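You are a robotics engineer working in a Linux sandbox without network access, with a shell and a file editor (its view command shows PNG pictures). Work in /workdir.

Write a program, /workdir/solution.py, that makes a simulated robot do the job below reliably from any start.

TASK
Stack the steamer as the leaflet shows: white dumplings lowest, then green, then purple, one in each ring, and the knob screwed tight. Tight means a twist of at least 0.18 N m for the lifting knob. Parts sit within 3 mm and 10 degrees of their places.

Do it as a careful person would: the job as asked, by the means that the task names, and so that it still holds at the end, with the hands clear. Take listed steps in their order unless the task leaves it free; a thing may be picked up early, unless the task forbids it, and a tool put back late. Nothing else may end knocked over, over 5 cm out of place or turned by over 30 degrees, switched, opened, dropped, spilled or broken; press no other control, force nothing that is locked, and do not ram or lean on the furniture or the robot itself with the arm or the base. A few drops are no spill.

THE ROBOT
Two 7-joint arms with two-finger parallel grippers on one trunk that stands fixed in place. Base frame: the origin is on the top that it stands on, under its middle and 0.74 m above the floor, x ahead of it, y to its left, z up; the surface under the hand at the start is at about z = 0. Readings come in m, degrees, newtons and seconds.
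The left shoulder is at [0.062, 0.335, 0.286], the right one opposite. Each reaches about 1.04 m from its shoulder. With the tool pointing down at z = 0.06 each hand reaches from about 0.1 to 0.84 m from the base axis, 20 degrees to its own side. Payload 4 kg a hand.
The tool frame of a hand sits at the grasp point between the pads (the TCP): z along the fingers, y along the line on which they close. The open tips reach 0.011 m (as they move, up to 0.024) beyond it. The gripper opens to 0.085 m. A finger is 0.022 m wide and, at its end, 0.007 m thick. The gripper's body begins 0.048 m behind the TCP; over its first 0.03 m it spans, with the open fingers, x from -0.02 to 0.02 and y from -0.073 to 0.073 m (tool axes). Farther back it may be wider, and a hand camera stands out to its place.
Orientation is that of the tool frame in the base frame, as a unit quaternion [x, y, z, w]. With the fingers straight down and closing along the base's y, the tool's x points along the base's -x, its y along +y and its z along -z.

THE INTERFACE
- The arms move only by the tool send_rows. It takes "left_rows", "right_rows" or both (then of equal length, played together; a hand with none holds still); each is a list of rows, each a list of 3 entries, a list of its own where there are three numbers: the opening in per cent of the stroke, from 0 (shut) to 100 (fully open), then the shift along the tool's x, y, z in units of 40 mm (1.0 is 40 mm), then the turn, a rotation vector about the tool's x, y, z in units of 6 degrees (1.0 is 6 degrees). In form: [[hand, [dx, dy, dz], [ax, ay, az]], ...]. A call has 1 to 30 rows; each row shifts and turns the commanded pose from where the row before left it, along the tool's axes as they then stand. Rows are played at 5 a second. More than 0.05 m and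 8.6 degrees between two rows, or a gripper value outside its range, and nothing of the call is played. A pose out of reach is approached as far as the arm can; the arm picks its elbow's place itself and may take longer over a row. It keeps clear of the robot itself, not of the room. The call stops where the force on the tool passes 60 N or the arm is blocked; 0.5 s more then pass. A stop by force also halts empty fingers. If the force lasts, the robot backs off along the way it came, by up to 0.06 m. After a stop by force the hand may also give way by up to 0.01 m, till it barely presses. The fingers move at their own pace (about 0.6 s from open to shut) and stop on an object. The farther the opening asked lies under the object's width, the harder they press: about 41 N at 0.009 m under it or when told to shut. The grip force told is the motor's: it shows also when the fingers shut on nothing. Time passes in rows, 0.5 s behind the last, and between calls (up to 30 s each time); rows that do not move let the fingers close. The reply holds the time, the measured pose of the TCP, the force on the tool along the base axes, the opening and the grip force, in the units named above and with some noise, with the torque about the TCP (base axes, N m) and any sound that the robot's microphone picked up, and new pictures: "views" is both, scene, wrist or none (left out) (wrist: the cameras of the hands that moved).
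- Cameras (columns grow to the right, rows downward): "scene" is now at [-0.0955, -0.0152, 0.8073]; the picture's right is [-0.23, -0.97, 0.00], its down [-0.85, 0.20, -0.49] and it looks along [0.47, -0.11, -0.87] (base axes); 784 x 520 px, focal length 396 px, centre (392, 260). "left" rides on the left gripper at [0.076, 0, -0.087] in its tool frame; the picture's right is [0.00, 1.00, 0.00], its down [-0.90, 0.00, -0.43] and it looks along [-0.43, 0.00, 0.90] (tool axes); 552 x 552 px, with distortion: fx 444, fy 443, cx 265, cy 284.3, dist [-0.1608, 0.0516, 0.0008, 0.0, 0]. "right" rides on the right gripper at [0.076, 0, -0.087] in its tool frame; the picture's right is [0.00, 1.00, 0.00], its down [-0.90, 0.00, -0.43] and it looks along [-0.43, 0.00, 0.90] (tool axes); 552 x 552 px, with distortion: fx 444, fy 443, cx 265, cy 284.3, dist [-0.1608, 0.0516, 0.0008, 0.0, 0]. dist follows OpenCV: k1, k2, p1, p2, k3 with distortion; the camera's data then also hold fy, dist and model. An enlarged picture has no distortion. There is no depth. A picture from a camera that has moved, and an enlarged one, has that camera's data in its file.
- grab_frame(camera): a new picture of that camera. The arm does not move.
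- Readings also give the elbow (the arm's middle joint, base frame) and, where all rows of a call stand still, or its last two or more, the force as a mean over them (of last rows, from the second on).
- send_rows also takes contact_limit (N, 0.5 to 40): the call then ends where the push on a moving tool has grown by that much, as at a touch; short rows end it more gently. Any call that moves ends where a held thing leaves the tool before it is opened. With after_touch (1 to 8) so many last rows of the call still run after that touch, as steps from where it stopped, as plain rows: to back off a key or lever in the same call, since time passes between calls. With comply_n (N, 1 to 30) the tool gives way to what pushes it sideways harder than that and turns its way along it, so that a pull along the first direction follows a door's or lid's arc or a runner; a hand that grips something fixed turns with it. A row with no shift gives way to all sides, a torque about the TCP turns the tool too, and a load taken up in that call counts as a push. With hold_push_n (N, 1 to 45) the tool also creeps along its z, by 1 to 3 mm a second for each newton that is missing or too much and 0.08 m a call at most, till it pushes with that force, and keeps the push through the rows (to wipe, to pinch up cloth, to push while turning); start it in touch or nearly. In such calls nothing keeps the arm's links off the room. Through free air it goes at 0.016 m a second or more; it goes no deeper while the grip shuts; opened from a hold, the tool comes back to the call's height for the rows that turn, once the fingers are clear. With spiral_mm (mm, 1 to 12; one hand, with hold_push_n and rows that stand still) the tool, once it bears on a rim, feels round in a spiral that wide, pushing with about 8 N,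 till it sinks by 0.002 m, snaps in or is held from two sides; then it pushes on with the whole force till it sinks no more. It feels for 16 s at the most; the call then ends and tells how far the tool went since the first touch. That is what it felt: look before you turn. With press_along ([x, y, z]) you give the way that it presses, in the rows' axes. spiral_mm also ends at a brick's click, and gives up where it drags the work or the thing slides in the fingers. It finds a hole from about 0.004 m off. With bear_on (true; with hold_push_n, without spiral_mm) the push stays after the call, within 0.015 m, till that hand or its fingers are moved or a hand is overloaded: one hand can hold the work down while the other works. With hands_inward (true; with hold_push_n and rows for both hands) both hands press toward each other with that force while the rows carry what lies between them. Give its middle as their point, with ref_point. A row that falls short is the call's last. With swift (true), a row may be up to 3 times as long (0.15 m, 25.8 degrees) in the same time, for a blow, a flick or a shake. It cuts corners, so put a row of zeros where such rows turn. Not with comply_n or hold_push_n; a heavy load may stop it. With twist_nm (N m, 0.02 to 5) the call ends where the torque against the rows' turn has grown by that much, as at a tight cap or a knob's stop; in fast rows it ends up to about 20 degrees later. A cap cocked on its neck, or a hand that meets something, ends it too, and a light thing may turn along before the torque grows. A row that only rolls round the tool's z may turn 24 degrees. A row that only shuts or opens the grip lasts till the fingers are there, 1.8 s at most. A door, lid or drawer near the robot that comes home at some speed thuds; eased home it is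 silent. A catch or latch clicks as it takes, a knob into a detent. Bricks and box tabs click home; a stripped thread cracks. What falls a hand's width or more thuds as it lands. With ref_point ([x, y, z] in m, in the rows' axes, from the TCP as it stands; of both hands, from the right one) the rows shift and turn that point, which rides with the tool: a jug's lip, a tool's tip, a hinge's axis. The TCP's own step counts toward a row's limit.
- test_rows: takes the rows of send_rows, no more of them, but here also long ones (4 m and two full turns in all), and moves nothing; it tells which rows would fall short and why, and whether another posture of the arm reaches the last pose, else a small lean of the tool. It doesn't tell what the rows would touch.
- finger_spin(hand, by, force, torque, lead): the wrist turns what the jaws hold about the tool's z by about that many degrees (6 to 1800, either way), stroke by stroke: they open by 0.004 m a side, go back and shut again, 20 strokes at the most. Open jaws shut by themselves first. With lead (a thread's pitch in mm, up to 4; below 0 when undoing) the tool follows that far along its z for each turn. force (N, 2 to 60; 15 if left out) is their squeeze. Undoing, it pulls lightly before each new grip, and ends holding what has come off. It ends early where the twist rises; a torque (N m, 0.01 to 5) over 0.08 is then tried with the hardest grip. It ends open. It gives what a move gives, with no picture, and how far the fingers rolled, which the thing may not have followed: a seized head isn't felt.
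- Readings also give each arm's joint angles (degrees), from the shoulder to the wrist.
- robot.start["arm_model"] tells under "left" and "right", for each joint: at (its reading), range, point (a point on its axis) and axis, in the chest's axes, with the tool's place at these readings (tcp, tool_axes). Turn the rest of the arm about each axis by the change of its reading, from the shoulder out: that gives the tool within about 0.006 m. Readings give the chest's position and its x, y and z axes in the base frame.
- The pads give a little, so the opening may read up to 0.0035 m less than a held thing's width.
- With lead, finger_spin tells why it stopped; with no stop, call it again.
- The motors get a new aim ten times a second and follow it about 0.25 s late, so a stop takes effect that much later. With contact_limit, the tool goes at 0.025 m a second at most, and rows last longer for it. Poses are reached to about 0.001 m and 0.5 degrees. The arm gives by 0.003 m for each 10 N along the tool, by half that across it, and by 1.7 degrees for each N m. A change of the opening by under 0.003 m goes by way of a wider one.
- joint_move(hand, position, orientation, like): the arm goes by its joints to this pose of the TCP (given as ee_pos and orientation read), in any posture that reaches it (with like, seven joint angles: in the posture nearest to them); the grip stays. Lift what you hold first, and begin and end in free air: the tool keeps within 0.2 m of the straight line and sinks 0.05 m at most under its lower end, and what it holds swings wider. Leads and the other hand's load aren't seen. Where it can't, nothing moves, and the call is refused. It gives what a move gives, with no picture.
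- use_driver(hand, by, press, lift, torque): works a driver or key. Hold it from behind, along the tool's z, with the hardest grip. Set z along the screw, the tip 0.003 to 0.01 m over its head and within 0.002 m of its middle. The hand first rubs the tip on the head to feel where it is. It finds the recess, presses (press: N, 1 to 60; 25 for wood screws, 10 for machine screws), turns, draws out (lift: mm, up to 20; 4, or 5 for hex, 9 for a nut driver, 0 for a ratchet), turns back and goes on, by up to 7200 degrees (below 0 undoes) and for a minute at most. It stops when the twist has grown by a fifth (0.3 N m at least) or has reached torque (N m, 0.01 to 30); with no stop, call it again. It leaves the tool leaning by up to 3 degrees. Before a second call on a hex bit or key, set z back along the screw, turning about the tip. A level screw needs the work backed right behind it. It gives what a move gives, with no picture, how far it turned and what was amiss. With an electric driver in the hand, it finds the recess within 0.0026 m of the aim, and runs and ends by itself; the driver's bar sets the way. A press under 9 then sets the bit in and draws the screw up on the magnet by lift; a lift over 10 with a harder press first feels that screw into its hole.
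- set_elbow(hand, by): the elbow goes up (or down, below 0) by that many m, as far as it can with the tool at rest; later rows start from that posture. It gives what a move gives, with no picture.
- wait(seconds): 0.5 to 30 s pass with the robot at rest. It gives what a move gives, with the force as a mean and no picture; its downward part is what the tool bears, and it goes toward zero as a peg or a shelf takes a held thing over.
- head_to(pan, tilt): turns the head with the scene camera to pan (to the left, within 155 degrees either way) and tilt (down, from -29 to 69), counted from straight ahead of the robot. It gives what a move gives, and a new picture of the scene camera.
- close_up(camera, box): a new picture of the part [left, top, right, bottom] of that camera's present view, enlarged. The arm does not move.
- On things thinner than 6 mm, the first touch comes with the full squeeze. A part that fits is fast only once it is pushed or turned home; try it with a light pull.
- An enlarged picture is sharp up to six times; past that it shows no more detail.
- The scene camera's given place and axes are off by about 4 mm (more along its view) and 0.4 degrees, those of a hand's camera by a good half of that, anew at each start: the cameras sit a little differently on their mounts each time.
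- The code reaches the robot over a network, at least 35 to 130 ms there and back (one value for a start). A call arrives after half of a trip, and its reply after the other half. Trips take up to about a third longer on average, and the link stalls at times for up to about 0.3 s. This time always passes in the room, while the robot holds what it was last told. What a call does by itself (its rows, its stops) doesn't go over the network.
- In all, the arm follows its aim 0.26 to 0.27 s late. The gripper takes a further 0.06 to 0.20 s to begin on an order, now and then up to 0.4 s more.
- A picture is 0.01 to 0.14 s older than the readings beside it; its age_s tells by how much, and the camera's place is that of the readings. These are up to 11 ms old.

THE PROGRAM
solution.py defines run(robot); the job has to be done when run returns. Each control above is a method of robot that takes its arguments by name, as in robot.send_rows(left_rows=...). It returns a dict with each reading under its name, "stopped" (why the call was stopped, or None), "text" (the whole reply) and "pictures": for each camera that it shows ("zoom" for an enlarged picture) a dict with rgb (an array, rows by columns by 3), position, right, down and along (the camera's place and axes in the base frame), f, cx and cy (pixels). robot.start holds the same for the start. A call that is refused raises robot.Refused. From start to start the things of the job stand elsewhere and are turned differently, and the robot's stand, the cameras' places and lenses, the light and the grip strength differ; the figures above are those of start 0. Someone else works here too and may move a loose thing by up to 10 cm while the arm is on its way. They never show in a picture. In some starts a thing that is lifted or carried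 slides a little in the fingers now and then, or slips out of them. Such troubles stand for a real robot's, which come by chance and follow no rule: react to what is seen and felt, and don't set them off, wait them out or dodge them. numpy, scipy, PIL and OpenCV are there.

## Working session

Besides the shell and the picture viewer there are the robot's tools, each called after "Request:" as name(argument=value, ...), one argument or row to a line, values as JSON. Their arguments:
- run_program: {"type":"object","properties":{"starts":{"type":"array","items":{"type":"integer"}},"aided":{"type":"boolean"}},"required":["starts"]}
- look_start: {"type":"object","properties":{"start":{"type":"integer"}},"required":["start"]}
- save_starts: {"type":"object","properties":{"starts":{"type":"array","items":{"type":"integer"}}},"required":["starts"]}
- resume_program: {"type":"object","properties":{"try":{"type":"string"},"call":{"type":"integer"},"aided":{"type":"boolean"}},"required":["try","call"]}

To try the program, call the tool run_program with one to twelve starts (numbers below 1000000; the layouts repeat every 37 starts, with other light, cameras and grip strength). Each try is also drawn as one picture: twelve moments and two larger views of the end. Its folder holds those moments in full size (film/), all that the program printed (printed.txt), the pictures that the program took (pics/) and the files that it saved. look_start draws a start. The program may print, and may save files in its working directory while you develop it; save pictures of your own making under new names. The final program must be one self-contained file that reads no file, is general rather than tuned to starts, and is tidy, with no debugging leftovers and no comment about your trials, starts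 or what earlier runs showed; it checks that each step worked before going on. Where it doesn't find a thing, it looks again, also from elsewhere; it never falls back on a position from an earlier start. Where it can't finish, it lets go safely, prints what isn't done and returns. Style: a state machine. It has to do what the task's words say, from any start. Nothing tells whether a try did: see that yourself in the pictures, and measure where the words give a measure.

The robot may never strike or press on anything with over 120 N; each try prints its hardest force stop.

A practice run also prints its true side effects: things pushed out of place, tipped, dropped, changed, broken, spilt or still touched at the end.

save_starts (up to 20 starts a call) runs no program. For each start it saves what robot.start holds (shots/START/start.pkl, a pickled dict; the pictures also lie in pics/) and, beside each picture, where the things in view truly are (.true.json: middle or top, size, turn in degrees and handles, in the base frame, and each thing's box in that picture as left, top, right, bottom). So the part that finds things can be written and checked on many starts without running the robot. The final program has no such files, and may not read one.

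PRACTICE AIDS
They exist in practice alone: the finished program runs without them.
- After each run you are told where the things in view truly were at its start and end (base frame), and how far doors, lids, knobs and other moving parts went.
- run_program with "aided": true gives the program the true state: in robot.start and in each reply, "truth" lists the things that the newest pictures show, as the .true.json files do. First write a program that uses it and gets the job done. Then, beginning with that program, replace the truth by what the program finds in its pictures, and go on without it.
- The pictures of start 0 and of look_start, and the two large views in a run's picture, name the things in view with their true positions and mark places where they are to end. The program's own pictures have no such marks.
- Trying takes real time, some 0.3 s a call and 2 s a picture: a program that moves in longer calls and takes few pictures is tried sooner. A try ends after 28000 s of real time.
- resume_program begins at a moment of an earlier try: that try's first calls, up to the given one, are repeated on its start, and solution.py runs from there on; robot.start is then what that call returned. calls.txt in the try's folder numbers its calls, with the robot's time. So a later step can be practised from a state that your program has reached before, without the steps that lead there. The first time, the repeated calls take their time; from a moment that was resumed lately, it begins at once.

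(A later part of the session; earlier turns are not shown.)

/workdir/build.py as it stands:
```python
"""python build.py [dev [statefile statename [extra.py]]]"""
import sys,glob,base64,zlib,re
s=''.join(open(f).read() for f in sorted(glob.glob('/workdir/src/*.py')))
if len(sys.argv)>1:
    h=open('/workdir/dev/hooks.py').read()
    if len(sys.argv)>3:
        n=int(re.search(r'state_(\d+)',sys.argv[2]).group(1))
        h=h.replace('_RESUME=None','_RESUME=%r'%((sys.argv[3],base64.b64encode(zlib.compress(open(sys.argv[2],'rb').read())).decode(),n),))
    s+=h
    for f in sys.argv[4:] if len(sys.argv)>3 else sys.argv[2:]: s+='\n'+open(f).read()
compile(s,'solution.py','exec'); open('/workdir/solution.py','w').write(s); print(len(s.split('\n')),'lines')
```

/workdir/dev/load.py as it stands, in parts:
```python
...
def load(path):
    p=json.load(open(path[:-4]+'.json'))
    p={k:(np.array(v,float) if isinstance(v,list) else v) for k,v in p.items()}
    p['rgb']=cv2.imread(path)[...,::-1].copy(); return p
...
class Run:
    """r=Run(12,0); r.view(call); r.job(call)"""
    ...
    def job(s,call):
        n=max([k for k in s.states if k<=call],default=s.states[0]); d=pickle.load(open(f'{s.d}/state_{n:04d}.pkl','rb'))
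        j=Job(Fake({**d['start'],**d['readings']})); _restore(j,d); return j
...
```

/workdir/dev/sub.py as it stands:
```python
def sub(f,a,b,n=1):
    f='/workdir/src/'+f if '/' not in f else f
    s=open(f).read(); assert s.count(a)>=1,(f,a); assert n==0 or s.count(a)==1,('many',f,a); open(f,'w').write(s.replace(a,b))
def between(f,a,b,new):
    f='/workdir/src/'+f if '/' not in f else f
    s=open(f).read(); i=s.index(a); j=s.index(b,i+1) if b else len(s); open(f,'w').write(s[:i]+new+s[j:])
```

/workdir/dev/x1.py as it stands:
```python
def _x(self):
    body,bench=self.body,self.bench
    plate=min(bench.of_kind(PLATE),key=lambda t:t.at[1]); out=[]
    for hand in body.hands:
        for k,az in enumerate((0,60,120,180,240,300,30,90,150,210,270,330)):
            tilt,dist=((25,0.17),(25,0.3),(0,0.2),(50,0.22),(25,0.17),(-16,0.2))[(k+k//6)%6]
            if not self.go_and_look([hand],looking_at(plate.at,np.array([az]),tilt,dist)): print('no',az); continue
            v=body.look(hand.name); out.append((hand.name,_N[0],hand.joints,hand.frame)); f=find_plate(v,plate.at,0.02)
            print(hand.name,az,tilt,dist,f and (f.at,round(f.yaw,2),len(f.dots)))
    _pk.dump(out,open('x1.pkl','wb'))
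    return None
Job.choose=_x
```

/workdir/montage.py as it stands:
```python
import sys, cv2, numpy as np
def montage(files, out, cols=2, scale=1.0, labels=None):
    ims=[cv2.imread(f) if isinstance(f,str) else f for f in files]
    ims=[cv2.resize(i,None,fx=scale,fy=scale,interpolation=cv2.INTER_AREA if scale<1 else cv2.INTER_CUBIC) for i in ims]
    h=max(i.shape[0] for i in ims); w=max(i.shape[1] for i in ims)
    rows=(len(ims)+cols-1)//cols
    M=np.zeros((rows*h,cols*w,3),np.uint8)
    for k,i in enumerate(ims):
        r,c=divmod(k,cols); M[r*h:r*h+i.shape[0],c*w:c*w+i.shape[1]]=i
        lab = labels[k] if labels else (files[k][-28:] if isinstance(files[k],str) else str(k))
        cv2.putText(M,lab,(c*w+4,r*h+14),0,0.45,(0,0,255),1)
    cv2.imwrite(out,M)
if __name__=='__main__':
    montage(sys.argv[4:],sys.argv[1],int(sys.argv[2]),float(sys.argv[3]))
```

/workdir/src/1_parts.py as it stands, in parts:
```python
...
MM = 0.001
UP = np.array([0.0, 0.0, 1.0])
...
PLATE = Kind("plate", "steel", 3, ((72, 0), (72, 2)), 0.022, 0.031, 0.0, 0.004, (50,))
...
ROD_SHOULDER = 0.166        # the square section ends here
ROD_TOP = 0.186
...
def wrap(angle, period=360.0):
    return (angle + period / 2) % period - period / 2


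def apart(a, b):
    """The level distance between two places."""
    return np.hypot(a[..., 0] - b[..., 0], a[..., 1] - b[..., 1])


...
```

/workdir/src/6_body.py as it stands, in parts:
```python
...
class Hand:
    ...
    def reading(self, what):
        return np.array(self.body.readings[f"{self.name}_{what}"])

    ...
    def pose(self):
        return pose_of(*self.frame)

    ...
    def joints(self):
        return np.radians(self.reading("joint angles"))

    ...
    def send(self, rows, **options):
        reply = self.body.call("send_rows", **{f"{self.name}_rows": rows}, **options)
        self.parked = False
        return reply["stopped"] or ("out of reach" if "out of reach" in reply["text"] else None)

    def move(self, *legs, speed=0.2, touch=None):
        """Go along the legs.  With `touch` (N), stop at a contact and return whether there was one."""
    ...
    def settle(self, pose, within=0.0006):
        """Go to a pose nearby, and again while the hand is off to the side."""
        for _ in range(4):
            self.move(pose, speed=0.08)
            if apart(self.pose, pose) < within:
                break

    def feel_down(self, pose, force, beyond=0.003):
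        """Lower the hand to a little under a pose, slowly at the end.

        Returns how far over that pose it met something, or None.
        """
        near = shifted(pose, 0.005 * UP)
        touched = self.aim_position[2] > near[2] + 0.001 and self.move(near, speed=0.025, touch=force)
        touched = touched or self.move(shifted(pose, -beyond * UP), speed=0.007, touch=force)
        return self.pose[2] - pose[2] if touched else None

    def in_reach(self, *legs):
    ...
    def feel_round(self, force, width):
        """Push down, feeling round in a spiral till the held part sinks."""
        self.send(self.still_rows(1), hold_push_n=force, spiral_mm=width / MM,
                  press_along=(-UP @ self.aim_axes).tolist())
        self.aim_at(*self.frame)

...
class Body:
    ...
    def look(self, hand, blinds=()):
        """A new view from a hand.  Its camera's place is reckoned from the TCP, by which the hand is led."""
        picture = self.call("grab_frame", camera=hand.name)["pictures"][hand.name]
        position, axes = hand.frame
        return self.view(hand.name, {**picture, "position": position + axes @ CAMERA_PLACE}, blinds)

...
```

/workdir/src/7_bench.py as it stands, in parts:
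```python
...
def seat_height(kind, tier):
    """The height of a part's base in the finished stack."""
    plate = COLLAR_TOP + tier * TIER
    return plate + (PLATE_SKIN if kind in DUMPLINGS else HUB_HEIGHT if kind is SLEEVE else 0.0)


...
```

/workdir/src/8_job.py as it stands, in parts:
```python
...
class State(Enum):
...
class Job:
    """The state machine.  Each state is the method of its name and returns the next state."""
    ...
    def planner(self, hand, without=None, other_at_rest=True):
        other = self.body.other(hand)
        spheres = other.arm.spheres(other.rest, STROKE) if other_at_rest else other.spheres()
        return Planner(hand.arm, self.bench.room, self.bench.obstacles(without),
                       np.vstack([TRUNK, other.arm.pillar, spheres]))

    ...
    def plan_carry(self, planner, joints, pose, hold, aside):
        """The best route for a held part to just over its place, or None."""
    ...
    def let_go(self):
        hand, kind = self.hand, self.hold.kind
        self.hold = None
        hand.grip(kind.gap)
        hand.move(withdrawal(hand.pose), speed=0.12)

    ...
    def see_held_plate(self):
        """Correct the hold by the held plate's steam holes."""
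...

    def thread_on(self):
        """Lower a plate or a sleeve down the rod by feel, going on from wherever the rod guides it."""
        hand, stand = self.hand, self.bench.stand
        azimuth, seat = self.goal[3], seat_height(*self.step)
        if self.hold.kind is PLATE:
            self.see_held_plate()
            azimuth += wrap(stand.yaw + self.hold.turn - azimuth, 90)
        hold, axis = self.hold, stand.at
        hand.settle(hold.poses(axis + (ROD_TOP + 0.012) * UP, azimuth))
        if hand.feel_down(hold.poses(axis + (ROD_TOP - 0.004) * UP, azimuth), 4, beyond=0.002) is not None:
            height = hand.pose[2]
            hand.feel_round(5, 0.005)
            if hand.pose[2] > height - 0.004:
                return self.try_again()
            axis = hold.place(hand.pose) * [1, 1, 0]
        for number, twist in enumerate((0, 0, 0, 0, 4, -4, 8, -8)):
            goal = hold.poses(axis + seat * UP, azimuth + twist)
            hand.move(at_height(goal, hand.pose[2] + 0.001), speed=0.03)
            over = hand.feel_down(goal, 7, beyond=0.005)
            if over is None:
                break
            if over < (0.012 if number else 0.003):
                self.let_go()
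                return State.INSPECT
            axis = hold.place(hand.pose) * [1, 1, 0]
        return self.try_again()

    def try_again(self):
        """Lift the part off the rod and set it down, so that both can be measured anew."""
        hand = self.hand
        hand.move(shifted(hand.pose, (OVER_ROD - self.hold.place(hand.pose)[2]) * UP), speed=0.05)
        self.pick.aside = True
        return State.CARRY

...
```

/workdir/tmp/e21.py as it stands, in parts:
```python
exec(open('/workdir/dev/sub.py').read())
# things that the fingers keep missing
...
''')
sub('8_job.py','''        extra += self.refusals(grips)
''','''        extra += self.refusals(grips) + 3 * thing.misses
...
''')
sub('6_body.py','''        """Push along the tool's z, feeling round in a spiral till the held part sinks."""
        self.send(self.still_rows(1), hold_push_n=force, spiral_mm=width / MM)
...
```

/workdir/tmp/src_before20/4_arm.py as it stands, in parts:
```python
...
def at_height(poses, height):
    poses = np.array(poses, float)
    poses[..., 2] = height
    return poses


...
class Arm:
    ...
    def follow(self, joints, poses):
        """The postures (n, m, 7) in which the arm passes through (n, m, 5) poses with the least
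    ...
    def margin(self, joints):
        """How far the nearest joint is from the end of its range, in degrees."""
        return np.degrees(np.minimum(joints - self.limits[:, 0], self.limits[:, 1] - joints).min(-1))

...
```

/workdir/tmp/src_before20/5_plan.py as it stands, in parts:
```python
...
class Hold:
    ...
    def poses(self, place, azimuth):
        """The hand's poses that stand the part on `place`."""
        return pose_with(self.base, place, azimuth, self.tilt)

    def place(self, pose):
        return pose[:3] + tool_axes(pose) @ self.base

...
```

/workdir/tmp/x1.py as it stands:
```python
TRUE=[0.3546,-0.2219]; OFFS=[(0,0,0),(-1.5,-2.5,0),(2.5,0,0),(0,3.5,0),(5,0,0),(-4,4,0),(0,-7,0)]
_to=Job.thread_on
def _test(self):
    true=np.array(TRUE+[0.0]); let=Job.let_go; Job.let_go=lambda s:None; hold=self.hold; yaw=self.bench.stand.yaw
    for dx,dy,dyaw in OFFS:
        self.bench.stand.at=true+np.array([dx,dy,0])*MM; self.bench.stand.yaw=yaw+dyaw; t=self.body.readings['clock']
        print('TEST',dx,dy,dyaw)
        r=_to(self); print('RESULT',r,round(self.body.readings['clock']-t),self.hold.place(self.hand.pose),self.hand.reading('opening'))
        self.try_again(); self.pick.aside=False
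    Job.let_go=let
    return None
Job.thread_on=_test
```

```bash
cd /workdir; sed -E 's/ +/ /g; s/send_rows //; s/stopped in row/row/' runs/022_start11/printed.txt | cut -c1-190 | head -120; grep -n "spiral" runs/022_start11/calls.txt | head
```

```text
[ 342.9] #210 carry 
TEST 0 0 0
[ 347.4] #213 thread_on 
 c 216 left [0.3622, -0.2132, 0.2218] F [-0.8, -0.3, 0.7] M [-0.02, -0.01, -0.01] op 0.0214 39.7 {} 
 c 217 left [0.3611, -0.2141, 0.2138] F [0.4, 0.1, 0.0] M [0.01, 0.0, -0.02] op 0.0214 39.6 {} 
 felt None off [-0.0485 -0.7408]
 c 219 left [0.3616, -0.2135, 0.0852] F [0.3, 0.8, -0.1] M [0.0, 0.03, 0.0] op 0.0214 39.7 {} 
 c 220 left [0.3619, -0.2139, 0.0799] F [0.3, -0.1, 0.3] M [-0.04, 0.01, 0.01] op 0.0214 40.0 row 9 (left hand): TOUCH {} 
 felt 0.1 off [ 0.7515 -0.5408]
RESULT State.INSPECT 14 [ 0.3553 -0.2224 0.0451] 0.0214
TEST -1.5 -2.5 0
[ 365.9] #221 thread_on 
 c 223 left [0.3597, -0.2159, 0.2227] F [0.2, -0.2, 0.9] M [-0.02, 0.03, -0.01] op 0.0214 39.8 {} 
 c 224 left [0.3595, -0.216, 0.2154] F [0.6, 0.2, -0.7] M [0.01, 0.02, -0.02] op 0.0214 39.7 {} 
 felt None off [-0.1485 -0.1408]
 c 226 left [0.3594, -0.2155, 0.2065] F [0.2, 0.3, 0.8] M [0.0, 0.01, 0.02] op 0.0214 40.2 row 5 (left hand): TOUCH {} 
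 felt 126.7 off [-0.2485 0.3592]
 c 228 left [0.3602, -0.2165, 0.2063] F [0.4, 0.1, 1.0] M [0.01, -0.02, -0.03] op 0.0214 39.9 row 3 (left hand): TOUCH {} 
 felt 126.5 off [ 0.7008 -1.0417]
 c 230 left [0.3598, -0.2161, 0.2061] F [0.2, 1.2, 0.0] M [0.02, -0.03, -0.05] op 0.0214 40.3 row 3 (left hand): TOUCH {} 
 felt 126.3 off [-0.4269 0.3199]
 c 232 left [0.3594, -0.2157, 0.2062] F [0.4, 1.2, 0.1] M [0.04, 0.0, 0.01] op 0.0214 39.2 row 3 (left hand): TOUCH {} 
 felt 126.4 off [-0.4269 0.3199]
 c 234 left [0.3586, -0.215, 0.2063] F [0.7, 1.7, -0.2] M [0.0, -0.03, 0.01] op 0.0214 39.7 row 3 (left hand): TOUCH {} 
 felt 126.5 off [0.0398 0.5129]
 c 236 left [0.3597, -0.2165, 0.206] F [0.5, 0.7, 0.3] M [-0.03, 0.0, 0.03] op 0.0214 39.5 row 3 (left hand): TOUCH {} 
 felt 126.2 off [-0.2042 -0.7567]
 c 238 left [0.3582, -0.2151, 0.2061] F [1.3, 0.9, 0.5] M [0.0, 0.01, 0.01] op 0.0214 39.8 row 3 (left hand): TOUCH {} 
 felt 126.3 off [0.2118 0.0627]
 c 240 left [0.3609, -0.2169, 0.206] F [-0.2, 0.9, -0.5] M [0.03, 0.01, 0.01] op 0.0214 40.1 row 3 (left hand): TOUCH {} 
 felt 126.2 off [ 0.3477 -0.0397]
RESULT State.CARRY 29 [ 0.3509 -0.2248 0.2103] 0.0214
TEST 2.5 0 0
[ 396.0] #242 thread_on 
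 c 244 left [0.3629, -0.2134, 0.2219] F [0.3, -0.5, 0.1] M [0.03, 0.02, 0.05] op 0.0214 39.6 {} 
 c 245 left [0.3638, -0.2129, 0.2154] F [-0.1, -0.9, 0.5] M [-0.02, 0.02, 0.0] op 0.0214 39.7 {} 
 felt None off [0.1515 0.4592]
 c 247 left [0.3626, -0.2137, 0.202] F [-1.2, -0.9, 0.0] M [-0.04, 0.09, -0.03] op 0.0214 39.6 row 6 (left hand): TOUCH {} 
 felt 122.2 off [-1.0485 -0.3408]
 c 249 left [0.3625, -0.2137, 0.2017] F [-1.3, -0.6, 0.0] M [-0.02, 0.08, 0.01] op 0.0214 39.3 row 3 (left hand): TOUCH {} 
 felt 121.9 off [-0.0786 -0.0107]
 c 251 left [0.3628, -0.2137, 0.2017] F [-2.5, 0.3, 1.2] M [0.0, 0.14, -0.04] op 0.0214 40.2 row 3 (left hand): TOUCH {} 
 felt 121.9 off [ 0.3109 -0.0377]
 c 253 left [0.3626, -0.2137, 0.2017] F [-3.2, 1.1, 2.1] M [0.04, 0.15, -0.01] op 0.0214 40.4 row 3 (left hand): TOUCH {} 
 felt 121.9 off [-0.1471 0.0195]
 c 255 left [0.3617, -0.2131, 0.2019] F [-3.2, -0.9, 1.2] M [0.0, 0.1, -0.03] op 0.0214 40.0 row 3 (left hand): TOUCH {} 
 felt 122.1 off [-0.3013 0.1801]
 c 257 left [0.363, -0.2139, 0.2019] F [-2.3, 0.1, 1.4] M [0.0, 0.1, -0.02] op 0.0214 39.9 row 3 (left hand): TOUCH {} 
 felt 122.1 off [0.1166 0.2028]
 c 259 left [0.3614, -0.2128, 0.2011] F [-1.5, 0.4, -1.0] M [-0.01, 0.1, -0.04] op 0.0214 39.5 row 3 (left hand): TOUCH {} 
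 felt 121.3 off [ 0.2493 -0.1289]
 c 261 left [0.3635, -0.2145, 0.0841] F [-2.4, 1.7, 0.6] M [-0.02, 0.08, -0.07] op 0.0213 39.4 {} 
 c 262 left [0.3637, -0.2145, 0.0801] F [-2.1, 1.8, 3.3] M [-0.07, 0.11, -0.05] op 0.0213 39.9 row 8 (left hand): TOUCH {} 
 felt 0.3 off [-0.1537 -0.0125]
RESULT State.INSPECT 35 [ 0.3559 -0.2221 0.0453] 0.0213
TEST 0 3.5 0
[ 434.9] #263 thread_on 
 c 265 left [0.3605, -0.2098, 0.2213] F [-0.2, -0.5, 0.2] M [-0.03, -0.01, 0.0] op 0.0213 40.0 {} 
 c 266 left [0.3606, -0.2104, 0.2151] F [-0.6, 0.1, -0.3] M [0.0, 0.01, 0.0] op 0.0213 40.3 {} 
 felt None off [-0.5485 -0.5408]
 c 268 left [0.3613, -0.2095, 0.2063] F [-0.2, -0.5, 1.3] M [0.0, 0.01, 0.02] op 0.0213 40.1 row 5 (left hand): TOUCH {} 
 felt 126.5 off [0.1515 0.3592]
 c 270 left [0.3614, -0.2098, 0.2063] F [0.4, -0.4, 1.3] M [0.01, -0.01, -0.01] op 0.0213 39.5 row 3 (left hand): TOUCH {} 
 felt 126.5 off [ 0.1131 -0.2177]
 c 272 left [0.3612, -0.21, 0.2062] F [0.6, 0.0, -0.2] M [0.0, -0.04, 0.01] op 0.0213 39.7 row 3 (left hand): TOUCH {} 
 felt 126.4 off [-0.2724 -0.2263]
 c 274 left [0.3615, -0.2104, 0.2063] F [-0.1, -0.1, 0.4] M [0.01, -0.05, -0.01] op 0.0213 40.1 row 3 (left hand): TOUCH {} 
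 felt 126.5 off [ 0.3283 -0.4531]
 c 276 left [0.362, -0.2115, 0.1386] F [1.1, -3.3, -1.4] M [-0.11, -0.06, 0.01] op 0.0213 40.0 row 17 (left hand): TOUCH {} 
 felt 58.8 off [ 1.0071 -1.5895]
 c 278 left [0.363, -0.2122, 0.0873] F [3.1, -5.2, 1.8] M [-0.17, -0.05, 0.04] op 0.0213 40.3 {} 
 c 279 left [0.3633, -0.2125, 0.0799] F [2.1, -3.5, 8.0] M [-0.18, 0.01, 0.06] op 0.0213 40.0 {} 
 felt None off [0.1631 0.0192]
RESULT State.CARRY 30 [ 0.3555 -0.22 0.2045] 0.0213
TEST 5 0 0
[ 466.1] #281 thread_on 
 c 285 left [0.3665, -0.2135, 0.222] F [-1.1, -0.1, 0.0] M [0.02, 0.02, 0.01] op 0.0213 40.1 {} 
 c 286 left [0.3665, -0.2134, 0.221] F [0.4, 0.2, -0.5] M [-0.01, 0.03, 0.01] op 0.0213 39.5 row 5 (left hand): TOUCH {} 
 felt 4.2 off [ 0.3515 -0.0408]
 c 287 left [0.3641, -0.212, 0.2059] F [0.6, -0.2, 1.2] M [-0.01, 0.01, 0.0] op 0.0213 39.8 row 1 (left hand): it sank and bears again, or is held from {'the left tool went since the first t
 c 289 left [0.3642, -0.212, 0.206] F [0.7, 0.2, 0.8] M [-0.01, -0.01, -0.01] op 0.0213 39.9 row 3 (left hand): TOUCH {} 
 felt 126.2 off [0.1297 0.0702]
 c 291 left [0.3642, -0.2122, 0.2062] F [0.1, 0.3, 0.8] M [0.05, -0.03, 0.03] op 0.0213 39.3 row 3 (left hand): TOUCH {} 
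 felt 126.4 off [ 0.0297 -0.1298]
 c 293 left [0.3645, -0.2123, 0.2061] F [0.0, 0.7, 0.9] M [0.03, 0.02, -0.02] op 0.0213 39.7 row 3 (left hand): TOUCH {} 
 felt 126.3 off [ 0.2066 -0.1806]
 c 295 left [0.3644, -0.2122, 0.2065] F [0.8, 0.6, 1.3] M [0.03, -0.01, -0.01] op 0.0213 39.6 row 3 (left hand): TOUCH {} 
 felt 126.7 off [-0.0227 0.0616]
 c 297 left [0.3639, -0.2117, 0.2065] F [-0.4, 0.7, 1.3] M [-0.02, 0.03, -0.03] op 0.0213 39.2 row 3 (left hand): TOUCH {} 
 felt 126.7 off [0.1039 0.0918]
 c 299 left [0.3651, -0.2127, 0.2062] F [0.2, 0.0, 0.9] M [0.01, 0.0, 0.03] op 0.0213 40.0 row 3 (left hand): TOUCH {} 
 felt 126.4 off [-0.0926 -0.2051]
 c 301 left [0.3628, -0.2114, 0.2061] F [1.4, 0.2, 0.3] M [0.02, 0.02, -0.01] op 0.0213 40.1 row 3 (left hand): TOUCH {} 
 felt 126.3 off [-0.4732 -0.0787]
 c 303 left [0.365, -0.2132, 0.206] F [-0.4, 0.0, 0.0] M [0.02, 0.01, 0.03] op 0.0213 40.0 row 4 (left hand): TOUCH {} 
 felt 126.2 off [-0.1545 0.1712]
RESULT State.CARRY 36 [ 0.358 -0.2206 0.2098] 0.0213
TEST -4 4 0
[ 502.6] #305 thread_on 
 c 307 left [0.3567, -0.2095, 0.2211] F [0.1, 0.6, 0.7] M [0.02, 0.03, 0.0] op 0.0213 40.3 {} 
 c 308 left [0.3563, -0.2098, 0.2211] F [0.1, 0.4, 1.2] M [-0.02, 0.01, 0.01] op 0.0213 39.9 row 5 (left hand): TOUCH {} 
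 felt 4.3 off [-0.8485 -0.4408]
 c 309 left [0.3599, -0.2104, 0.2011] F [1.0, -0.6, 0.0] M [-0.02, -0.06, -0.01] op 0.0213 39.8 row 1 (left hand): it sank and bears again, or is held from {'the left tool went since the fir
 c 311 left [0.3609, -0.2098, 0.0856] F [2.3, -1.9, 1.0] M [-0.05, -0.03, 0.0] op 0.0213 39.2 {} 
 c 312 left [0.3606, -0.2102, 0.0801] F [1.2, -0.4, 0.9] M [-0.02, -0.04, 0.03] op 0.0213 39.7 row 9 (left hand): TOUCH {} 
 felt 0.3 off [0.7058 0.1978]
RESULT State.INSPECT 17 [ 0.354 -0.2188 0.0453] 0.0213
TEST 0 -7 0
[ 524.2] #313 thread_on 
 c 315 left [0.3611, -0.221, 0.2218] F [-0.2, 0.7, 0.2] M [-0.01, 0.0, -0.05] op 0.0213 39.9 {} 
 c 316 left [0.3609, -0.2204, 0.2206] F [0.4, 0.4, 0.7] M [0.01, 0.01, -0.04] op 0.0213 39.9 row 6 (left hand): TOUCH {} 
 felt 3.8 off [-0.2485 -0.0408]
 c 317 left [0.3555, -0.2242, 0.1583] F [0.0, -0.1, 0.7] M [-0.02, 0.0, 0.01] op 0.0213 39.5 {'the left tool went since the first touch': [-0.0055, -0.0036, -0.0627]} 
 c 319 left [0.3555, -0.2242, 0.0849] F [0.6, 0.2, 0.2] M [-0.04, 0.03, 0.01] op 0.0213 40.1 {} 
 c 320 left [0.3554, -0.2245, 0.0798] F [0.5, 0.4, 0.9] M [0.03, -0.01, 0.01] op 0.0213 39.9 row 9 (left hand): TOUCH {} 
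 felt -0.0 off [0.1219 0.0611]
RESULT State.INSPECT 23 [ 0.349 -0.233 0.045] 0.0213
 
END stacked 5 clock 551.3 
```

```bash
cd /workdir; cat > tmp/e22.py <<'EOF'
exec(open('/workdir/dev/sub.py').read())
between('8_job.py','    def thread_on(','    def try_again(','''    def thread_on(self):
        """Lower a plate or a sleeve down the rod, feeling round where it meets the rod's end or a ledge."""
        hand, stand = self.hand, self.bench.stand
        azimuth, seat = self.goal[3], seat_height(*self.step)
        if self.hold.kind is PLATE:
            self.see_held_plate()
            azimuth += wrap(stand.yaw + self.hold.turn - azimuth, 90)
        hold, axis = self.hold, stand.at
        hand.settle(hold.poses(axis + (ROD_TOP + 0.012) * UP, azimuth))
        for number, twist in enumerate((0, 0, 0, 0, 4, -4, 8, -8, 0)):
            goal = hold.poses(axis + seat * UP, azimuth + twist)
            if number:
                hand.move(at_height(goal, hand.pose[2] + 0.001), speed=0.03)
            over = hand.feel_down(goal, 6, beyond=0.008)
            if over is None:
                break
            if over < (0.012 if number else 0.003):
                self.let_go()
                return State.INSPECT
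            if seat + over > ROD_SHOULDER - 0.008:
                hand.feel_round(5, 0.003)
                if hold.place(hand.pose)[2] > ROD_TOP - 0.006:
                    break
            axis = hold.place(hand.pose) * [1, 1, 0]
        return self.try_again()

''')
sub('6_body.py','''        return self.pose[2] - pose[2] if touched else None
''','''        over = self.pose[2] - pose[2]
        return over if touched or over > 0.0025 - beyond else None
''')
EOF
python tmp/e22.py
cat > tmp/x_thread.py <<'EOF'
_to=Job.thread_on
def _test(self):
    true=np.array(TRUE+[0.0]); let=Job.let_go; Job.let_go=lambda s:None; hold=self.hold; yaw=self.bench.stand.yaw
    for dx,dy,dyaw in OFFS:
        self.body.look(self.hand); T=[t for t in self.body.truth if 'stand' in t['name']]
        if T and apart(np.array(T[0]['centre']),true)>0.0009: true=np.array([*T[0]['centre'][:2],0])
        self.bench.stand.at=true+np.array([dx,dy,0])*MM; self.bench.stand.yaw=yaw+dyaw; t=self.body.readings['clock']
        print('TEST',dx,dy,dyaw,true,T and T[0]['yaw'])
        r=_to(self); print('RESULT',r,round(self.body.readings['clock']-t),self.hold.place(self.hand.pose),self.hand.reading('opening'))
        self.try_again(); self.pick.aside=False
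    Job.let_go=let
    return None
Job.thread_on=_test
EOF
(echo "TRUE=[0.3546,-0.2219]; OFFS=[(-1.5,-2.5,0),(2.5,0,0),(0,3.5,0),(5,0,0),(-4,4,0),(0,-6,0),(1,1,0)]"; cat tmp/x_thread.py) > tmp/x1.py; python build.py dev runs/021_start11/state_0210.pkl carry tmp/x1.py
```

```text
2414 lines
```

Request:
resume_program(
  try="021_start11",
  call=210,
  aided=true,
)

```text
start 11: the program ran to its end; ended at 543 s after 76 calls; force stops 0; side effects: ds sleeve1 is still touched; picture: runs/023_start11/film.png
truly, at the start (base frame, m): steamer stand middle [0.355, -0.222, 0.093], turned -98.0 degrees; steaming plate middle [0.466, 0.162, 0.013], turned -70.0 degrees; white dumpling middle [0.483, -0.268, 0.015], turned -8.0 degrees; white dumpling middle [0.497, -0.637, 0.015], turned -22.0 degrees; white dumpling middle [0.482, -0.506, 0.019], turned 133.0 degrees; white dumpling middle [0.615, -0.51, 0.015], turned -19.0 degrees; spacer sleeve middle [0.326, -0.072, 0.02], turned 178.0 degrees; steaming plate middle [0.466, -0.004, 0.013], turned -35.0 degrees; green dumpling middle [0.135, -0.129, 0.015], turned -76.0 degrees; green dumpling middle [0.352, -0.381, 0.019], turned -24.0 degrees; green dumpling middle [0.251, -0.465, 0.019], turned -72.0 degrees; spacer sleeve middle [0.212, -0.236, 0.016], turned 130.0 degrees; steaming plate middle [0.3, 0.162, 0.013], turned -90.0 degrees; purple dumpling middle [0.297, -0.641, 0.015], turned 50.0 degrees; purple dumpling middle [0.461, -0.348, 0.019], turned 22.0 degrees; spacer sleeve middle [0.24, -0.104, 0.016], turned -1.0 degrees
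truly, at the end (base frame, m): steamer stand middle [0.355, -0.222, 0.093], turned -98.0 degrees; steaming plate middle [0.466, 0.162, 0.013], turned -70.0 degrees; white dumpling middle [0.363, -0.177, 0.046], turned 28.0 degrees; white dumpling middle [0.311, -0.216, 0.046], turned -177.0 degrees; white dumpling middle [0.399, -0.227, 0.046], turned 9.0 degrees; white dumpling middle [0.349, -0.267, 0.046], turned 40.0 degrees; spacer sleeve middle [0.326, -0.072, 0.02], turned 178.0 degrees; steaming plate middle [0.355, -0.221, 0.037], turned -98.0 degrees; green dumpling middle [0.135, -0.129, 0.015], turned -76.0 degrees; green dumpling middle [0.201, -0.608, 0.015], turned -1.0 degrees; green dumpling middle [0.352, -0.381, 0.019], turned -24.0 degrees; green dumpling middle [0.251, -0.465, 0.019], turned -72.0 degrees; spacer sleeve middle [0.357, -0.221, 0.227], turned 120.0 degrees; steaming plate middle [0.3, 0.162, 0.013], turned -90.0 degrees; purple dumpling middle [0.297, -0.641, 0.015], turned 50.0 degrees; purple dumpling middle [0.139, -0.394, 0.015], turned 91.0 degrees
                                                                                                                                                                                                                                                                                                                                                                                                                                                                                                                                                                                                                                                                                                                                                                                                                                                                                                                                                                                                                                                                                                                                                                                                                                                                                                                                          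                                                                                                                                                                                                                                                                                                                                                                                                                                                                                                                                                                                                                                                                                                                                                                                                                                                                                                                                                                                                                                                                                                                                                                                                                              
END stacked 5 clock 543.3
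```

```bash
cd /workdir; cat > short.sh <<'EOF'
sed -E "s/ +/ /g; s/send_rows //; s/stopped in row/row/; s/\((left|right) hand\)//; s/ M \[[^]]*\]//; s/'the (left|right) tool went since the first touch'/went/; s/it sank and bears again, or is held from/SANK/" "$1" | cut -c1-${2:-170}
EOF
sh short.sh runs/023_start11/printed.txt | grep -v "^ felt" | head -90
```

```text
[ 342.9] #210 carry 
TEST -1.5 -2.5 0 [ 0.3546 -0.2219 0. ] -98.0
[ 347.4] #214 thread_on 
 c 217 left [0.36, -0.2168, 0.2207] F [-0.2, -0.5, 0.6] op 0.0214 39.9 row 6 : TOUCH {} 
 c 218 left [0.3614, -0.2131, 0.1406] F [-0.2, 0.1, 0.1] op 0.0214 40.2 {went: [0.001, 0.0032, -0.0655]} 
 c 220 left [0.3617, -0.2135, 0.0855] F [1.4, 1.1, 1.1] op 0.0214 39.6 {} 
 c 221 left [0.3612, -0.2132, 0.0801] F [0.7, -0.9, 0.8] op 0.0214 39.6 row 9 : TOUCH {} 
RESULT State.INSPECT 24 [ 0.3547 -0.2218 0.0453] 0.0214
TEST 2.5 0 0 [ 0.3546 -0.2219 0. ] -98.0
[ 375.1] #223 thread_on 
 c 226 left [0.363, -0.2132, 0.2011] F [-1.0, -0.5, -0.3] op 0.0214 39.8 row 9 : TOUCH {} 
 c 227 left [0.3627, -0.213, 0.1408] F [-2.8, 1.4, 0.8] op 0.0214 40.2 {} 
 c 229 left [0.3627, -0.2131, 0.0858] F [-3.0, 1.7, 1.5] op 0.0214 39.9 {} 
 c 230 left [0.3625, -0.2131, 0.0801] F [-1.3, 0.6, -0.1] op 0.0214 40.0 row 10 : TOUCH {} 
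RESULT State.INSPECT 24 [ 0.3558 -0.2217 0.0453] 0.0214
TEST 0 3.5 0 [ 0.3546 -0.2219 0. ] -98.0
[ 402.8] #232 thread_on 
 c 236 left [0.3622, -0.2119, 0.2026] F [-0.2, -1.7, 1.4] op 0.0214 40.1 row 9 : TOUCH {} 
 c 237 left [0.3623, -0.2139, 0.1385] F [-0.5, -0.7, 1.1] op 0.0214 39.8 {went: [-0.0001, -0.0023, -0.0639]} 
 c 239 left [0.3628, -0.2129, 0.0852] F [-0.5, -0.6, 0.4] op 0.0212 39.5 {} 
 c 240 left [0.3628, -0.2127, 0.08] F [0.4, -1.0, 1.3] op 0.0212 39.9 row 9 : TOUCH {} 
RESULT State.INSPECT 21 [ 0.3562 -0.2212 0.0452] 0.0212
TEST 5 0 0 [ 0.3546 -0.2219 0. ] -98.0
[ 428.3] #242 thread_on 
 c 247 left [0.3656, -0.2137, 0.2062] F [-0.6, 1.6, 0.4] op 0.0208 39.8 row 8 : TOUCH {} 
 c 248 left [0.3628, -0.2124, 0.1255] F [-0.3, -0.2, -0.1] op 0.0208 39.7 {went: [-0.0031, 0.0014, -0.0805]} 
 c 250 left [0.3628, -0.2127, 0.0849] F [-0.7, 1.3, 0.1] op 0.0208 39.7 {} 
 c 251 left [0.3628, -0.2125, 0.08] F [0.7, 0.0, 1.3] op 0.0208 40.2 row 9 : TOUCH {} 
RESULT State.INSPECT 23 [ 0.3563 -0.2209 0.0452] 0.0208
TEST -4 4 0 [ 0.3546 -0.2219 0. ] -98.0
[ 456.0] #253 thread_on 
 c 255 left [0.3578, -0.2094, 0.2212] F [0.3, 0.3, 1.6] op 0.0208 39.6 row 5 : TOUCH {} 
 c 256 left [0.3591, -0.211, 0.2061] F [0.4, -0.6, 1.3] op 0.0208 39.9 row 1 : SANK {went: [0.0013, -0.0013, -0.0149]} 
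 c 258 left [0.3591, -0.2111, 0.2063] F [-0.3, 0.0, 0.6] op 0.0208 40.0 row 3 : TOUCH {} 
 c 259 left [0.362, -0.2124, 0.1264] F [-0.1, -0.6, -0.3] op 0.0208 40.4 {went: [0.0029, -0.0016, -0.0795]} 
 c 261 left [0.3617, -0.2124, 0.0852] F [2.0, 0.3, 0.7] op 0.0208 39.4 {} 
 c 262 left [0.3616, -0.2124, 0.0801] F [2.5, 0.0, -0.1] op 0.0208 39.6 row 9 : TOUCH {} 
RESULT State.INSPECT 29 [ 0.3551 -0.2209 0.0453] 0.0208
TEST 0 -6 0 [ 0.3546 -0.2219 0. ] -98.0
[ 489.4] #264 thread_on 
 c 269 left [0.362, -0.2194, 0.221] F [0.1, 0.3, 1.6] op 0.0208 40.1 row 6 : TOUCH {} 
 c 270 left [0.3634, -0.2157, 0.206] F [-0.5, 0.7, 0.8] op 0.0208 40.2 row 1 : SANK {went: [0.0015, 0.0038, -0.0149]} 
 c 272 left [0.3633, -0.2156, 0.206] F [0.1, -1.0, 1.4] op 0.0203 40.2 row 3 : TOUCH {} 
 c 273 left [0.3618, -0.2131, 0.1261] F [-1.1, 0.1, -0.3] op 0.0203 40.0 {went: [-0.0017, 0.0023, -0.0801]} 
 c 275 left [0.3617, -0.2132, 0.0849] F [-0.6, 0.0, 0.7] op 0.0203 39.8 {} 
 c 276 left [0.3617, -0.2131, 0.0789] F [-2.4, -1.8, 0.9] op 0.0203 39.4 row 9 : TOUCH {} 
RESULT State.INSPECT 32 [ 0.3552 -0.2215 0.0441] 0.0203
TEST 1 1 0 [ 0.3546 -0.2219 0. ] -98.0
[ 525.9] #278 thread_on 
 c 283 left [0.3613, -0.2127, 0.0866] F [-0.6, 0.5, -0.1] op 0.0203 39.5 {} 
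 c 284 left [0.3613, -0.2126, 0.0846] F [0.2, -0.6, 0.0] op 0.0203 39.4 {} 
 c 285 left [0.362, -0.2131, 0.0788] F [0.1, -0.1, 0.3] op 0.0203 39.7 row 10 : TOUCH {} 
RESULT State.INSPECT 13 [ 0.3554 -0.2217 0.044 ] 0.0203
 
END stacked 5 clock 543.3 
```

```bash
cd /workdir; (echo "TRUE=[0.3546,-0.2219]; OFFS=[(1.5,0,0),(0,2.5,0),(-3,-2,0),(0,0,6),(0,0,-10),(1,1,14),(5,0,0),(20,0,0)]"; cat tmp/x_thread.py) > tmp/x1.py; python build.py dev runs/021_start11/state_0051.pkl carry tmp/x1.py
```

```text
2414 lines
```

Request:
resume_program(
  try="021_start11",
  call=51,
  aided=true,
)

```text
start 11: the program ran to its end; ended at 215 s after 56 calls; force stops 0; side effects: none; picture: runs/024_start11/film.png
truly, at the start (base frame, m): steamer stand middle [0.355, -0.222, 0.093], turned -98.0 degrees; steaming plate middle [0.466, 0.162, 0.013], turned -70.0 degrees; white dumpling middle [0.483, -0.268, 0.015], turned -8.0 degrees; white dumpling middle [0.497, -0.637, 0.015], turned -22.0 degrees; white dumpling middle [0.482, -0.506, 0.019], turned 133.0 degrees; white dumpling middle [0.615, -0.51, 0.015], turned -19.0 degrees; spacer sleeve middle [0.326, -0.072, 0.02], turned 178.0 degrees; steaming plate middle [0.466, -0.004, 0.013], turned -35.0 degrees; green dumpling middle [0.135, -0.129, 0.015], turned -76.0 degrees; green dumpling middle [0.352, -0.381, 0.019], turned -24.0 degrees; green dumpling middle [0.251, -0.465, 0.019], turned -72.0 degrees; spacer sleeve middle [0.212, -0.236, 0.016], turned 130.0 degrees; steaming plate middle [0.3, 0.162, 0.013], turned -90.0 degrees; purple dumpling middle [0.297, -0.641, 0.015], turned 50.0 degrees; purple dumpling middle [0.461, -0.348, 0.019], turned 22.0 degrees; spacer sleeve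 middle [0.24, -0.104, 0.016], turned -1.0 degrees
truly, at the end (base frame, m): steamer stand middle [0.357, -0.219, 0.093], turned -100.0 degrees; steaming plate middle [0.466, 0.162, 0.013], turned -70.0 degrees; white dumpling middle [0.483, -0.268, 0.015], turned -8.0 degrees; white dumpling middle [0.497, -0.637, 0.015], turned -22.0 degrees; white dumpling middle [0.482, -0.506, 0.019], turned 133.0 degrees; white dumpling middle [0.615, -0.51, 0.015], turned -19.0 degrees; spacer sleeve middle [0.326, -0.072, 0.02], turned 178.0 degrees; steaming plate middle [0.357, -0.219, 0.037], turned -95.0 degrees; green dumpling middle [0.135, -0.129, 0.015], turned -76.0 degrees; green dumpling middle [0.201, -0.608, 0.015], turned -1.0 degrees; green dumpling middle [0.352, -0.381, 0.019], turned -24.0 degrees; green dumpling middle [0.251, -0.465, 0.019], turned -72.0 degrees; spacer sleeve middle [0.212, -0.236, 0.016], turned 130.0 degrees; steaming plate middle [0.3, 0.162, 0.013], turned -90.0 degrees; purple dumpling middle [0.297, -0.641, 0.015], turned 50.0 degrees; purple dumpling middle [0.139, -0.394, 0.015], turned 91.0 degrees
                                                                                                                                                                                                                                                                                                                                                                                                                                                                                                                                                                                                                                                                                                                                                                                                                                                                                                                                                                                                                                                                                                                                                                                                                                                                                     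                                                                                                                                                                                                                                                                                                                                                                                                                                                                                                                                                                                                                                                                                                                                                                                                                                                                                                                                                                                                                                                                                                                                                                                                                                                  
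END stacked 0 clock 214.9 found no clear way with the plate
```

```bash
cd /workdir; sh short.sh runs/024_start11/printed.txt | grep -v "^ felt" | head -120
```

```text
[ 76.7] #51 carry 
TEST 1.5 0 0 [ 0.3546 -0.2219 0. ] -98.0
[ 81.9] #55 thread_on 
 held 56 True [ 0.536 0.3182 -0.1361] tilt 0.2 turn 0.1
 c 58 left [0.3629, -0.2184, 0.0839] F [-4.0, 0.4, 0.1] op 0.0218 39.9 {} 
 c 59 left [0.3629, -0.2185, 0.0616] F [-4.6, 0.5, -0.1] op 0.0218 39.9 {} 
 c 60 left [0.3633, -0.2185, 0.0562] F [-3.5, 1.7, 1.5] op 0.0218 40.2 row 8 : TOUCH {} 
RESULT State.INSPECT 12 [ 0.3554 -0.2219 0.0284] 0.0218
TEST 0 2.5 0 [ 0.356 -0.222 0. ] -98.0
[ 98.1] #62 thread_on 
 held 63 True [ 0.0282 -0.042 -0.0285] tilt 0.0 turn -0.0
 c 67 left [0.3628, -0.2178, 0.0847] F [-0.8, -4.6, -0.1] op 0.0218 39.9 {} 
 c 68 left [0.3634, -0.2175, 0.0617] F [-0.2, -4.4, -0.5] op 0.0218 40.5 {} 
 c 69 left [0.3639, -0.2174, 0.0561] F [-1.0, -4.7, -0.8] op 0.0218 39.8 row 10 : TOUCH {} 
RESULT State.INSPECT 13 [ 0.356 -0.2208 0.0283] 0.0218
TEST -3 -2 0 [ 0.356 -0.22 0. ] -98.0
[ 116.0] #71 thread_on 
 held 72 True [-0.1702 -0.0924 -0.0618] tilt 0.1 turn 0.0
 c 74 left [0.3612, -0.2183, 0.2141] F [-0.4, 1.3, -0.7] op 0.0218 39.5 row 6 : TOUCH {} 
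 c 75 left [0.3633, -0.2163, 0.1373] F [0.1, 0.0, -2.2] op 0.0218 40.0 {went: [0.0023, 0.0015, -0.0764]} 
 c 77 left [0.3639, -0.2168, 0.0609] F [-1.1, 2.2, -1.1] op 0.0218 39.8 {} 
 c 78 left [0.3637, -0.2166, 0.0562] F [-0.2, -0.9, 0.4] op 0.0218 40.3 row 9 : TOUCH {} 
RESULT State.INSPECT 19 [ 0.356 -0.2201 0.0283] 0.0218
TEST 0 0 6 [ 0.356 -0.22 0. ] -98.0
[ 139.2] #80 thread_on 
 held 81 True [0.2242 0.0116 0.1798] tilt 0.1 turn -0.0
 c 83 left [0.363, -0.2156, 0.0826] F [-2.9, -1.1, -0.5] op 0.0218 40.1 {} 
 c 84 left [0.3631, -0.2158, 0.0614] F [-2.0, 1.2, -0.9] op 0.0218 39.4 {} 
 c 85 left [0.3629, -0.2156, 0.0563] F [-1.2, -0.2, 0.2] op 0.0218 39.9 row 9 : TOUCH {} 
RESULT State.INSPECT 12 [ 0.3553 -0.22 0.0285] 0.0218
TEST 0 0 -10 [ 0.356 -0.22 0. ] -98.0
[ 155.7] #87 thread_on 
 held 88 True [-0.005 0.0105 -0.0924] tilt 0.2 turn 0.1
 c 91 left [0.364, -0.2178, 0.1955] F [0.0, 1.5, 0.0] op 0.0218 39.7 row 9 : TOUCH {} 
 c 92 left [0.3636, -0.2176, 0.1833] F [0.7, -0.2, -3.7] op 0.0218 39.3 row 1 : SANK {went: [-0.0002, 0.0002, -0.012]} 
 c 94 left [0.3643, -0.2175, 0.1873] F [-0.6, 0.7, -0.2] op 0.0218 39.8 row 3 : TOUCH {} 
 c 95 left [0.3646, -0.2178, 0.1798] F [0.5, 2.0, 0.7] op 0.0218 40.3 row 1 : SANK {went: [0.0003, -0.0001, -0.0076]} 
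 c 97 left [0.3645, -0.2178, 0.0625] F [2.1, 1.0, -1.0] op 0.0218 39.8 {} 
 c 98 left [0.3646, -0.2177, 0.0563] F [1.4, 0.0, 0.2] op 0.0218 39.9 row 8 : TOUCH {} 
RESULT State.INSPECT 42 [ 0.3562 -0.2198 0.0285] 0.0218
 c 99 left [0.3632, -0.2179, 0.2251] F [0.7, 0.9, -2.3] op 0.0218 40.1 {} OUT
[ 201.9] #99 recover out of reach
[ 201.9] #99 carry 
[ 201.9] #99 carry 
[ 201.9] #99 give_up 
Stopped: found no clear way with the plate.
 c 100 left [0.3645, -0.2174, 0.1951] F [0.6, -0.2, -2.0] op 0.0218 40.0 row 9 : TOUCH {} 
 c 102 left [0.3737, -0.2158, 0.2012] F [0.0, -0.1, -0.4] op 0.0308 0.0 {} OUT
[ 206.8] #102 finish 
 T 103 left hand would fall short: row 1, 2, 3, 4, 5 (row 1: joint 4, 6 at its end (1 is at the shoulder); short by 0.012 m and 0.0 degrees; no clear posture reaches the 
 T 104 left hand would fall short: row 3, 4, 5 (row 3: joint 6 at its end (1 is at the shoulder); short by 0.015 m and 3.0 degrees; no clear posture reaches the last pose
Not done: plate, white dumpling, white dumpling, white dumpling, white dumpling, sleeve, plate, green dumpling, green dumpling, green dumpling, green dumpling, sleeve, pl
 
END stacked 0 clock 214.9 found no clear way with the plate
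```

```bash
cd /workdir; cat > tmp/t17.py <<'EOF'
exec(open('dev/load.py').read())
r=Run(24,11); print(r.states)
for n in r.states:
    j=r.job(n); h=j.body.hands[0]; print(n,np.degrees(h.joints),h.pose,h.reading('elbow'))
j=r.job(51); h=j.hand
route=j.plan_carry(j.planner(h),h.joints,h.pose,j.hold,False)
P=np.concatenate(route.legs)[None]; q,pts,ok=h.arm.follow(h.joints[None],P)
print(route.cost); print(np.hstack([P[0],np.degrees(q[0])]).round(2)[::2])
# real margins at all saved states of the full runs
for run,s in [(21,8),(21,2),(21,4),(21,6),(20,0),(20,3),(21,10),(21,11),(21,13),(20,5),(20,7),(20,9),(20,12)]:
    r=Run(run,s); m=[]
    for n in r.states:
        j=r.job(n)
        m+=[(round(float(h.arm.margin(h.joints))),int(np.argmin(np.minimum(h.joints-h.arm.limits[:,0],h.arm.limits[:,1]-h.joints)))+1) for h in j.body.hands]
    print(run,s,sorted(m)[:8])
EOF
python tmp/t17.py
```

```text
[51, 99]
51 [-17.1  65.9 -45.1 109.5 -42.8  14.  129.5] [  0.4658   0.0041   0.0322 -92.0654  49.7601] [0.4201 0.4485 0.4583]
99 [ 40.6  78.7 -57.1   5.8   7.1 117.6 102.9] [   0.3632   -0.2179    0.2251 -164.6185   50.2539] [0.3769 0.0687 0.3739]
1.9770121828674394
[[   0.47    0.      0.08  -92.07   49.76  -16.34   57.25  -44.11  110.27  -44.03   19.56  124.62]
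 [   0.47    0.      0.19  -92.07   49.76  -15.24   41.17  -41.35  107.92  -43.61   33.33  112.74]
 [   0.46   -0.01    0.24  -95.55   49.76  -12.72   35.88  -39.7   102.18  -40.17   42.98  105.5 ]
 [   0.46   -0.03    0.24 -102.51   49.77   -8.02   38.73  -38.79   96.44  -35.95   47.81  104.15]
 [   0.45   -0.06    0.24 -109.48   49.77   -3.32   41.71  -38.18   90.38  -32.15   52.86  103.11]
 [   0.44   -0.08    0.24 -116.44   49.77    1.43   44.82  -37.8    83.95  -28.7    58.18  102.33]
 [   0.43   -0.11    0.24 -123.41   49.78    6.29   48.07  -37.61   77.09  -25.56   63.81  101.79]
 [   0.42   -0.13    0.24 -130.38   49.78   11.32   51.47  -37.55   69.67  -22.69   69.83  101.47]
 [   0.4    -0.16    0.24 -137.34   49.78   16.6    55.08  -37.56   61.55  -20.09   76.32  101.35]
 [   0.39   -0.18    0.24 -144.31   49.79   22.22   58.97  -37.59   52.39  -17.74   83.48  101.4 ]
 [   0.37   -0.21    0.24 -151.27   49.79   28.39   63.35  -37.56   41.58  -15.67   91.63  101.57]
 [   0.36   -0.22    0.24 -154.76   49.79   31.79   65.87  -37.5    35.11  -14.76   96.34  101.65]
 [   0.36   -0.22    0.24 -154.76   49.79   31.79   65.87  -37.5    35.11  -14.76   96.34  101.65]
 [   0.36   -0.22    0.2  -154.76   49.79   31.08   67.57  -37.12   38.62  -14.15   92.42  104.36]
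 [   0.36   -0.22    0.13 -154.76   49.79   30.46   72.21  -36.24   42.48  -12.93   86.13  109.13]
 [   0.36   -0.22    0.06 -154.76   49.79   30.63   78.13  -35.27   42.83  -11.8    81.65  113.28]
 [   0.4    -0.2     0.08 -154.76   49.79   29.53   78.77  -34.93   35.13  -11.42   89.56  113.01]]
21 8 [(13, 6), (13, 6), (13, 6), (13, 6), (13, 6), (13, 6), (13, 6), (13, 6)]
21 2 [(9, 4), (9, 4), (9, 4), (9, 4), (9, 4), (13, 6), (13, 6), (13, 6)]
21 4 [(13, 6), (13, 6), (13, 6), (13, 6), (13, 6), (13, 6), (13, 6), (13, 6)]
21 6 [(13, 6), (13, 6), (13, 6), (13, 6), (13, 6), (13, 6), (13, 6), (13, 6)]
20 0 [(13, 6), (13, 6), (13, 6), (13, 6), (13, 6), (13, 6), (13, 6), (13, 6)]
20 3 [(0, 6), (12, 6), (12, 6), (12, 6), (12, 6), (12, 6), (12, 6), (12, 6)]
21 10 [(13, 6), (13, 6), (13, 6), (13, 6), (13, 6), (13, 6), (13, 6), (13, 6)]
21 11 [(-1, 6), (0, 6), (0, 6), (0, 6), (8, 4), (13, 6), (13, 6), (13, 6)]
21 13 [(12, 6), (13, 6), (13, 6), (13, 6), (13, 6), (13, 6), (13, 6), (13, 6)]
20 5 [(13, 6), (13, 6), (13, 6), (13, 6), (13, 6), (13, 6), (13, 6), (13, 6)]
20 7 [(13, 4), (13, 6), (13, 6), (13, 6), (13, 6), (13, 6), (13, 6), (13, 6)]
20 9 [(13, 6), (13, 6), (13, 6), (13, 6), (13, 6), (13, 6), (13, 6), (13, 6)]
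20 12 [(12, 4), (13, 4), (13, 6), (13, 6), (13, 6), (13, 6), (13, 6), (13, 6)]
```

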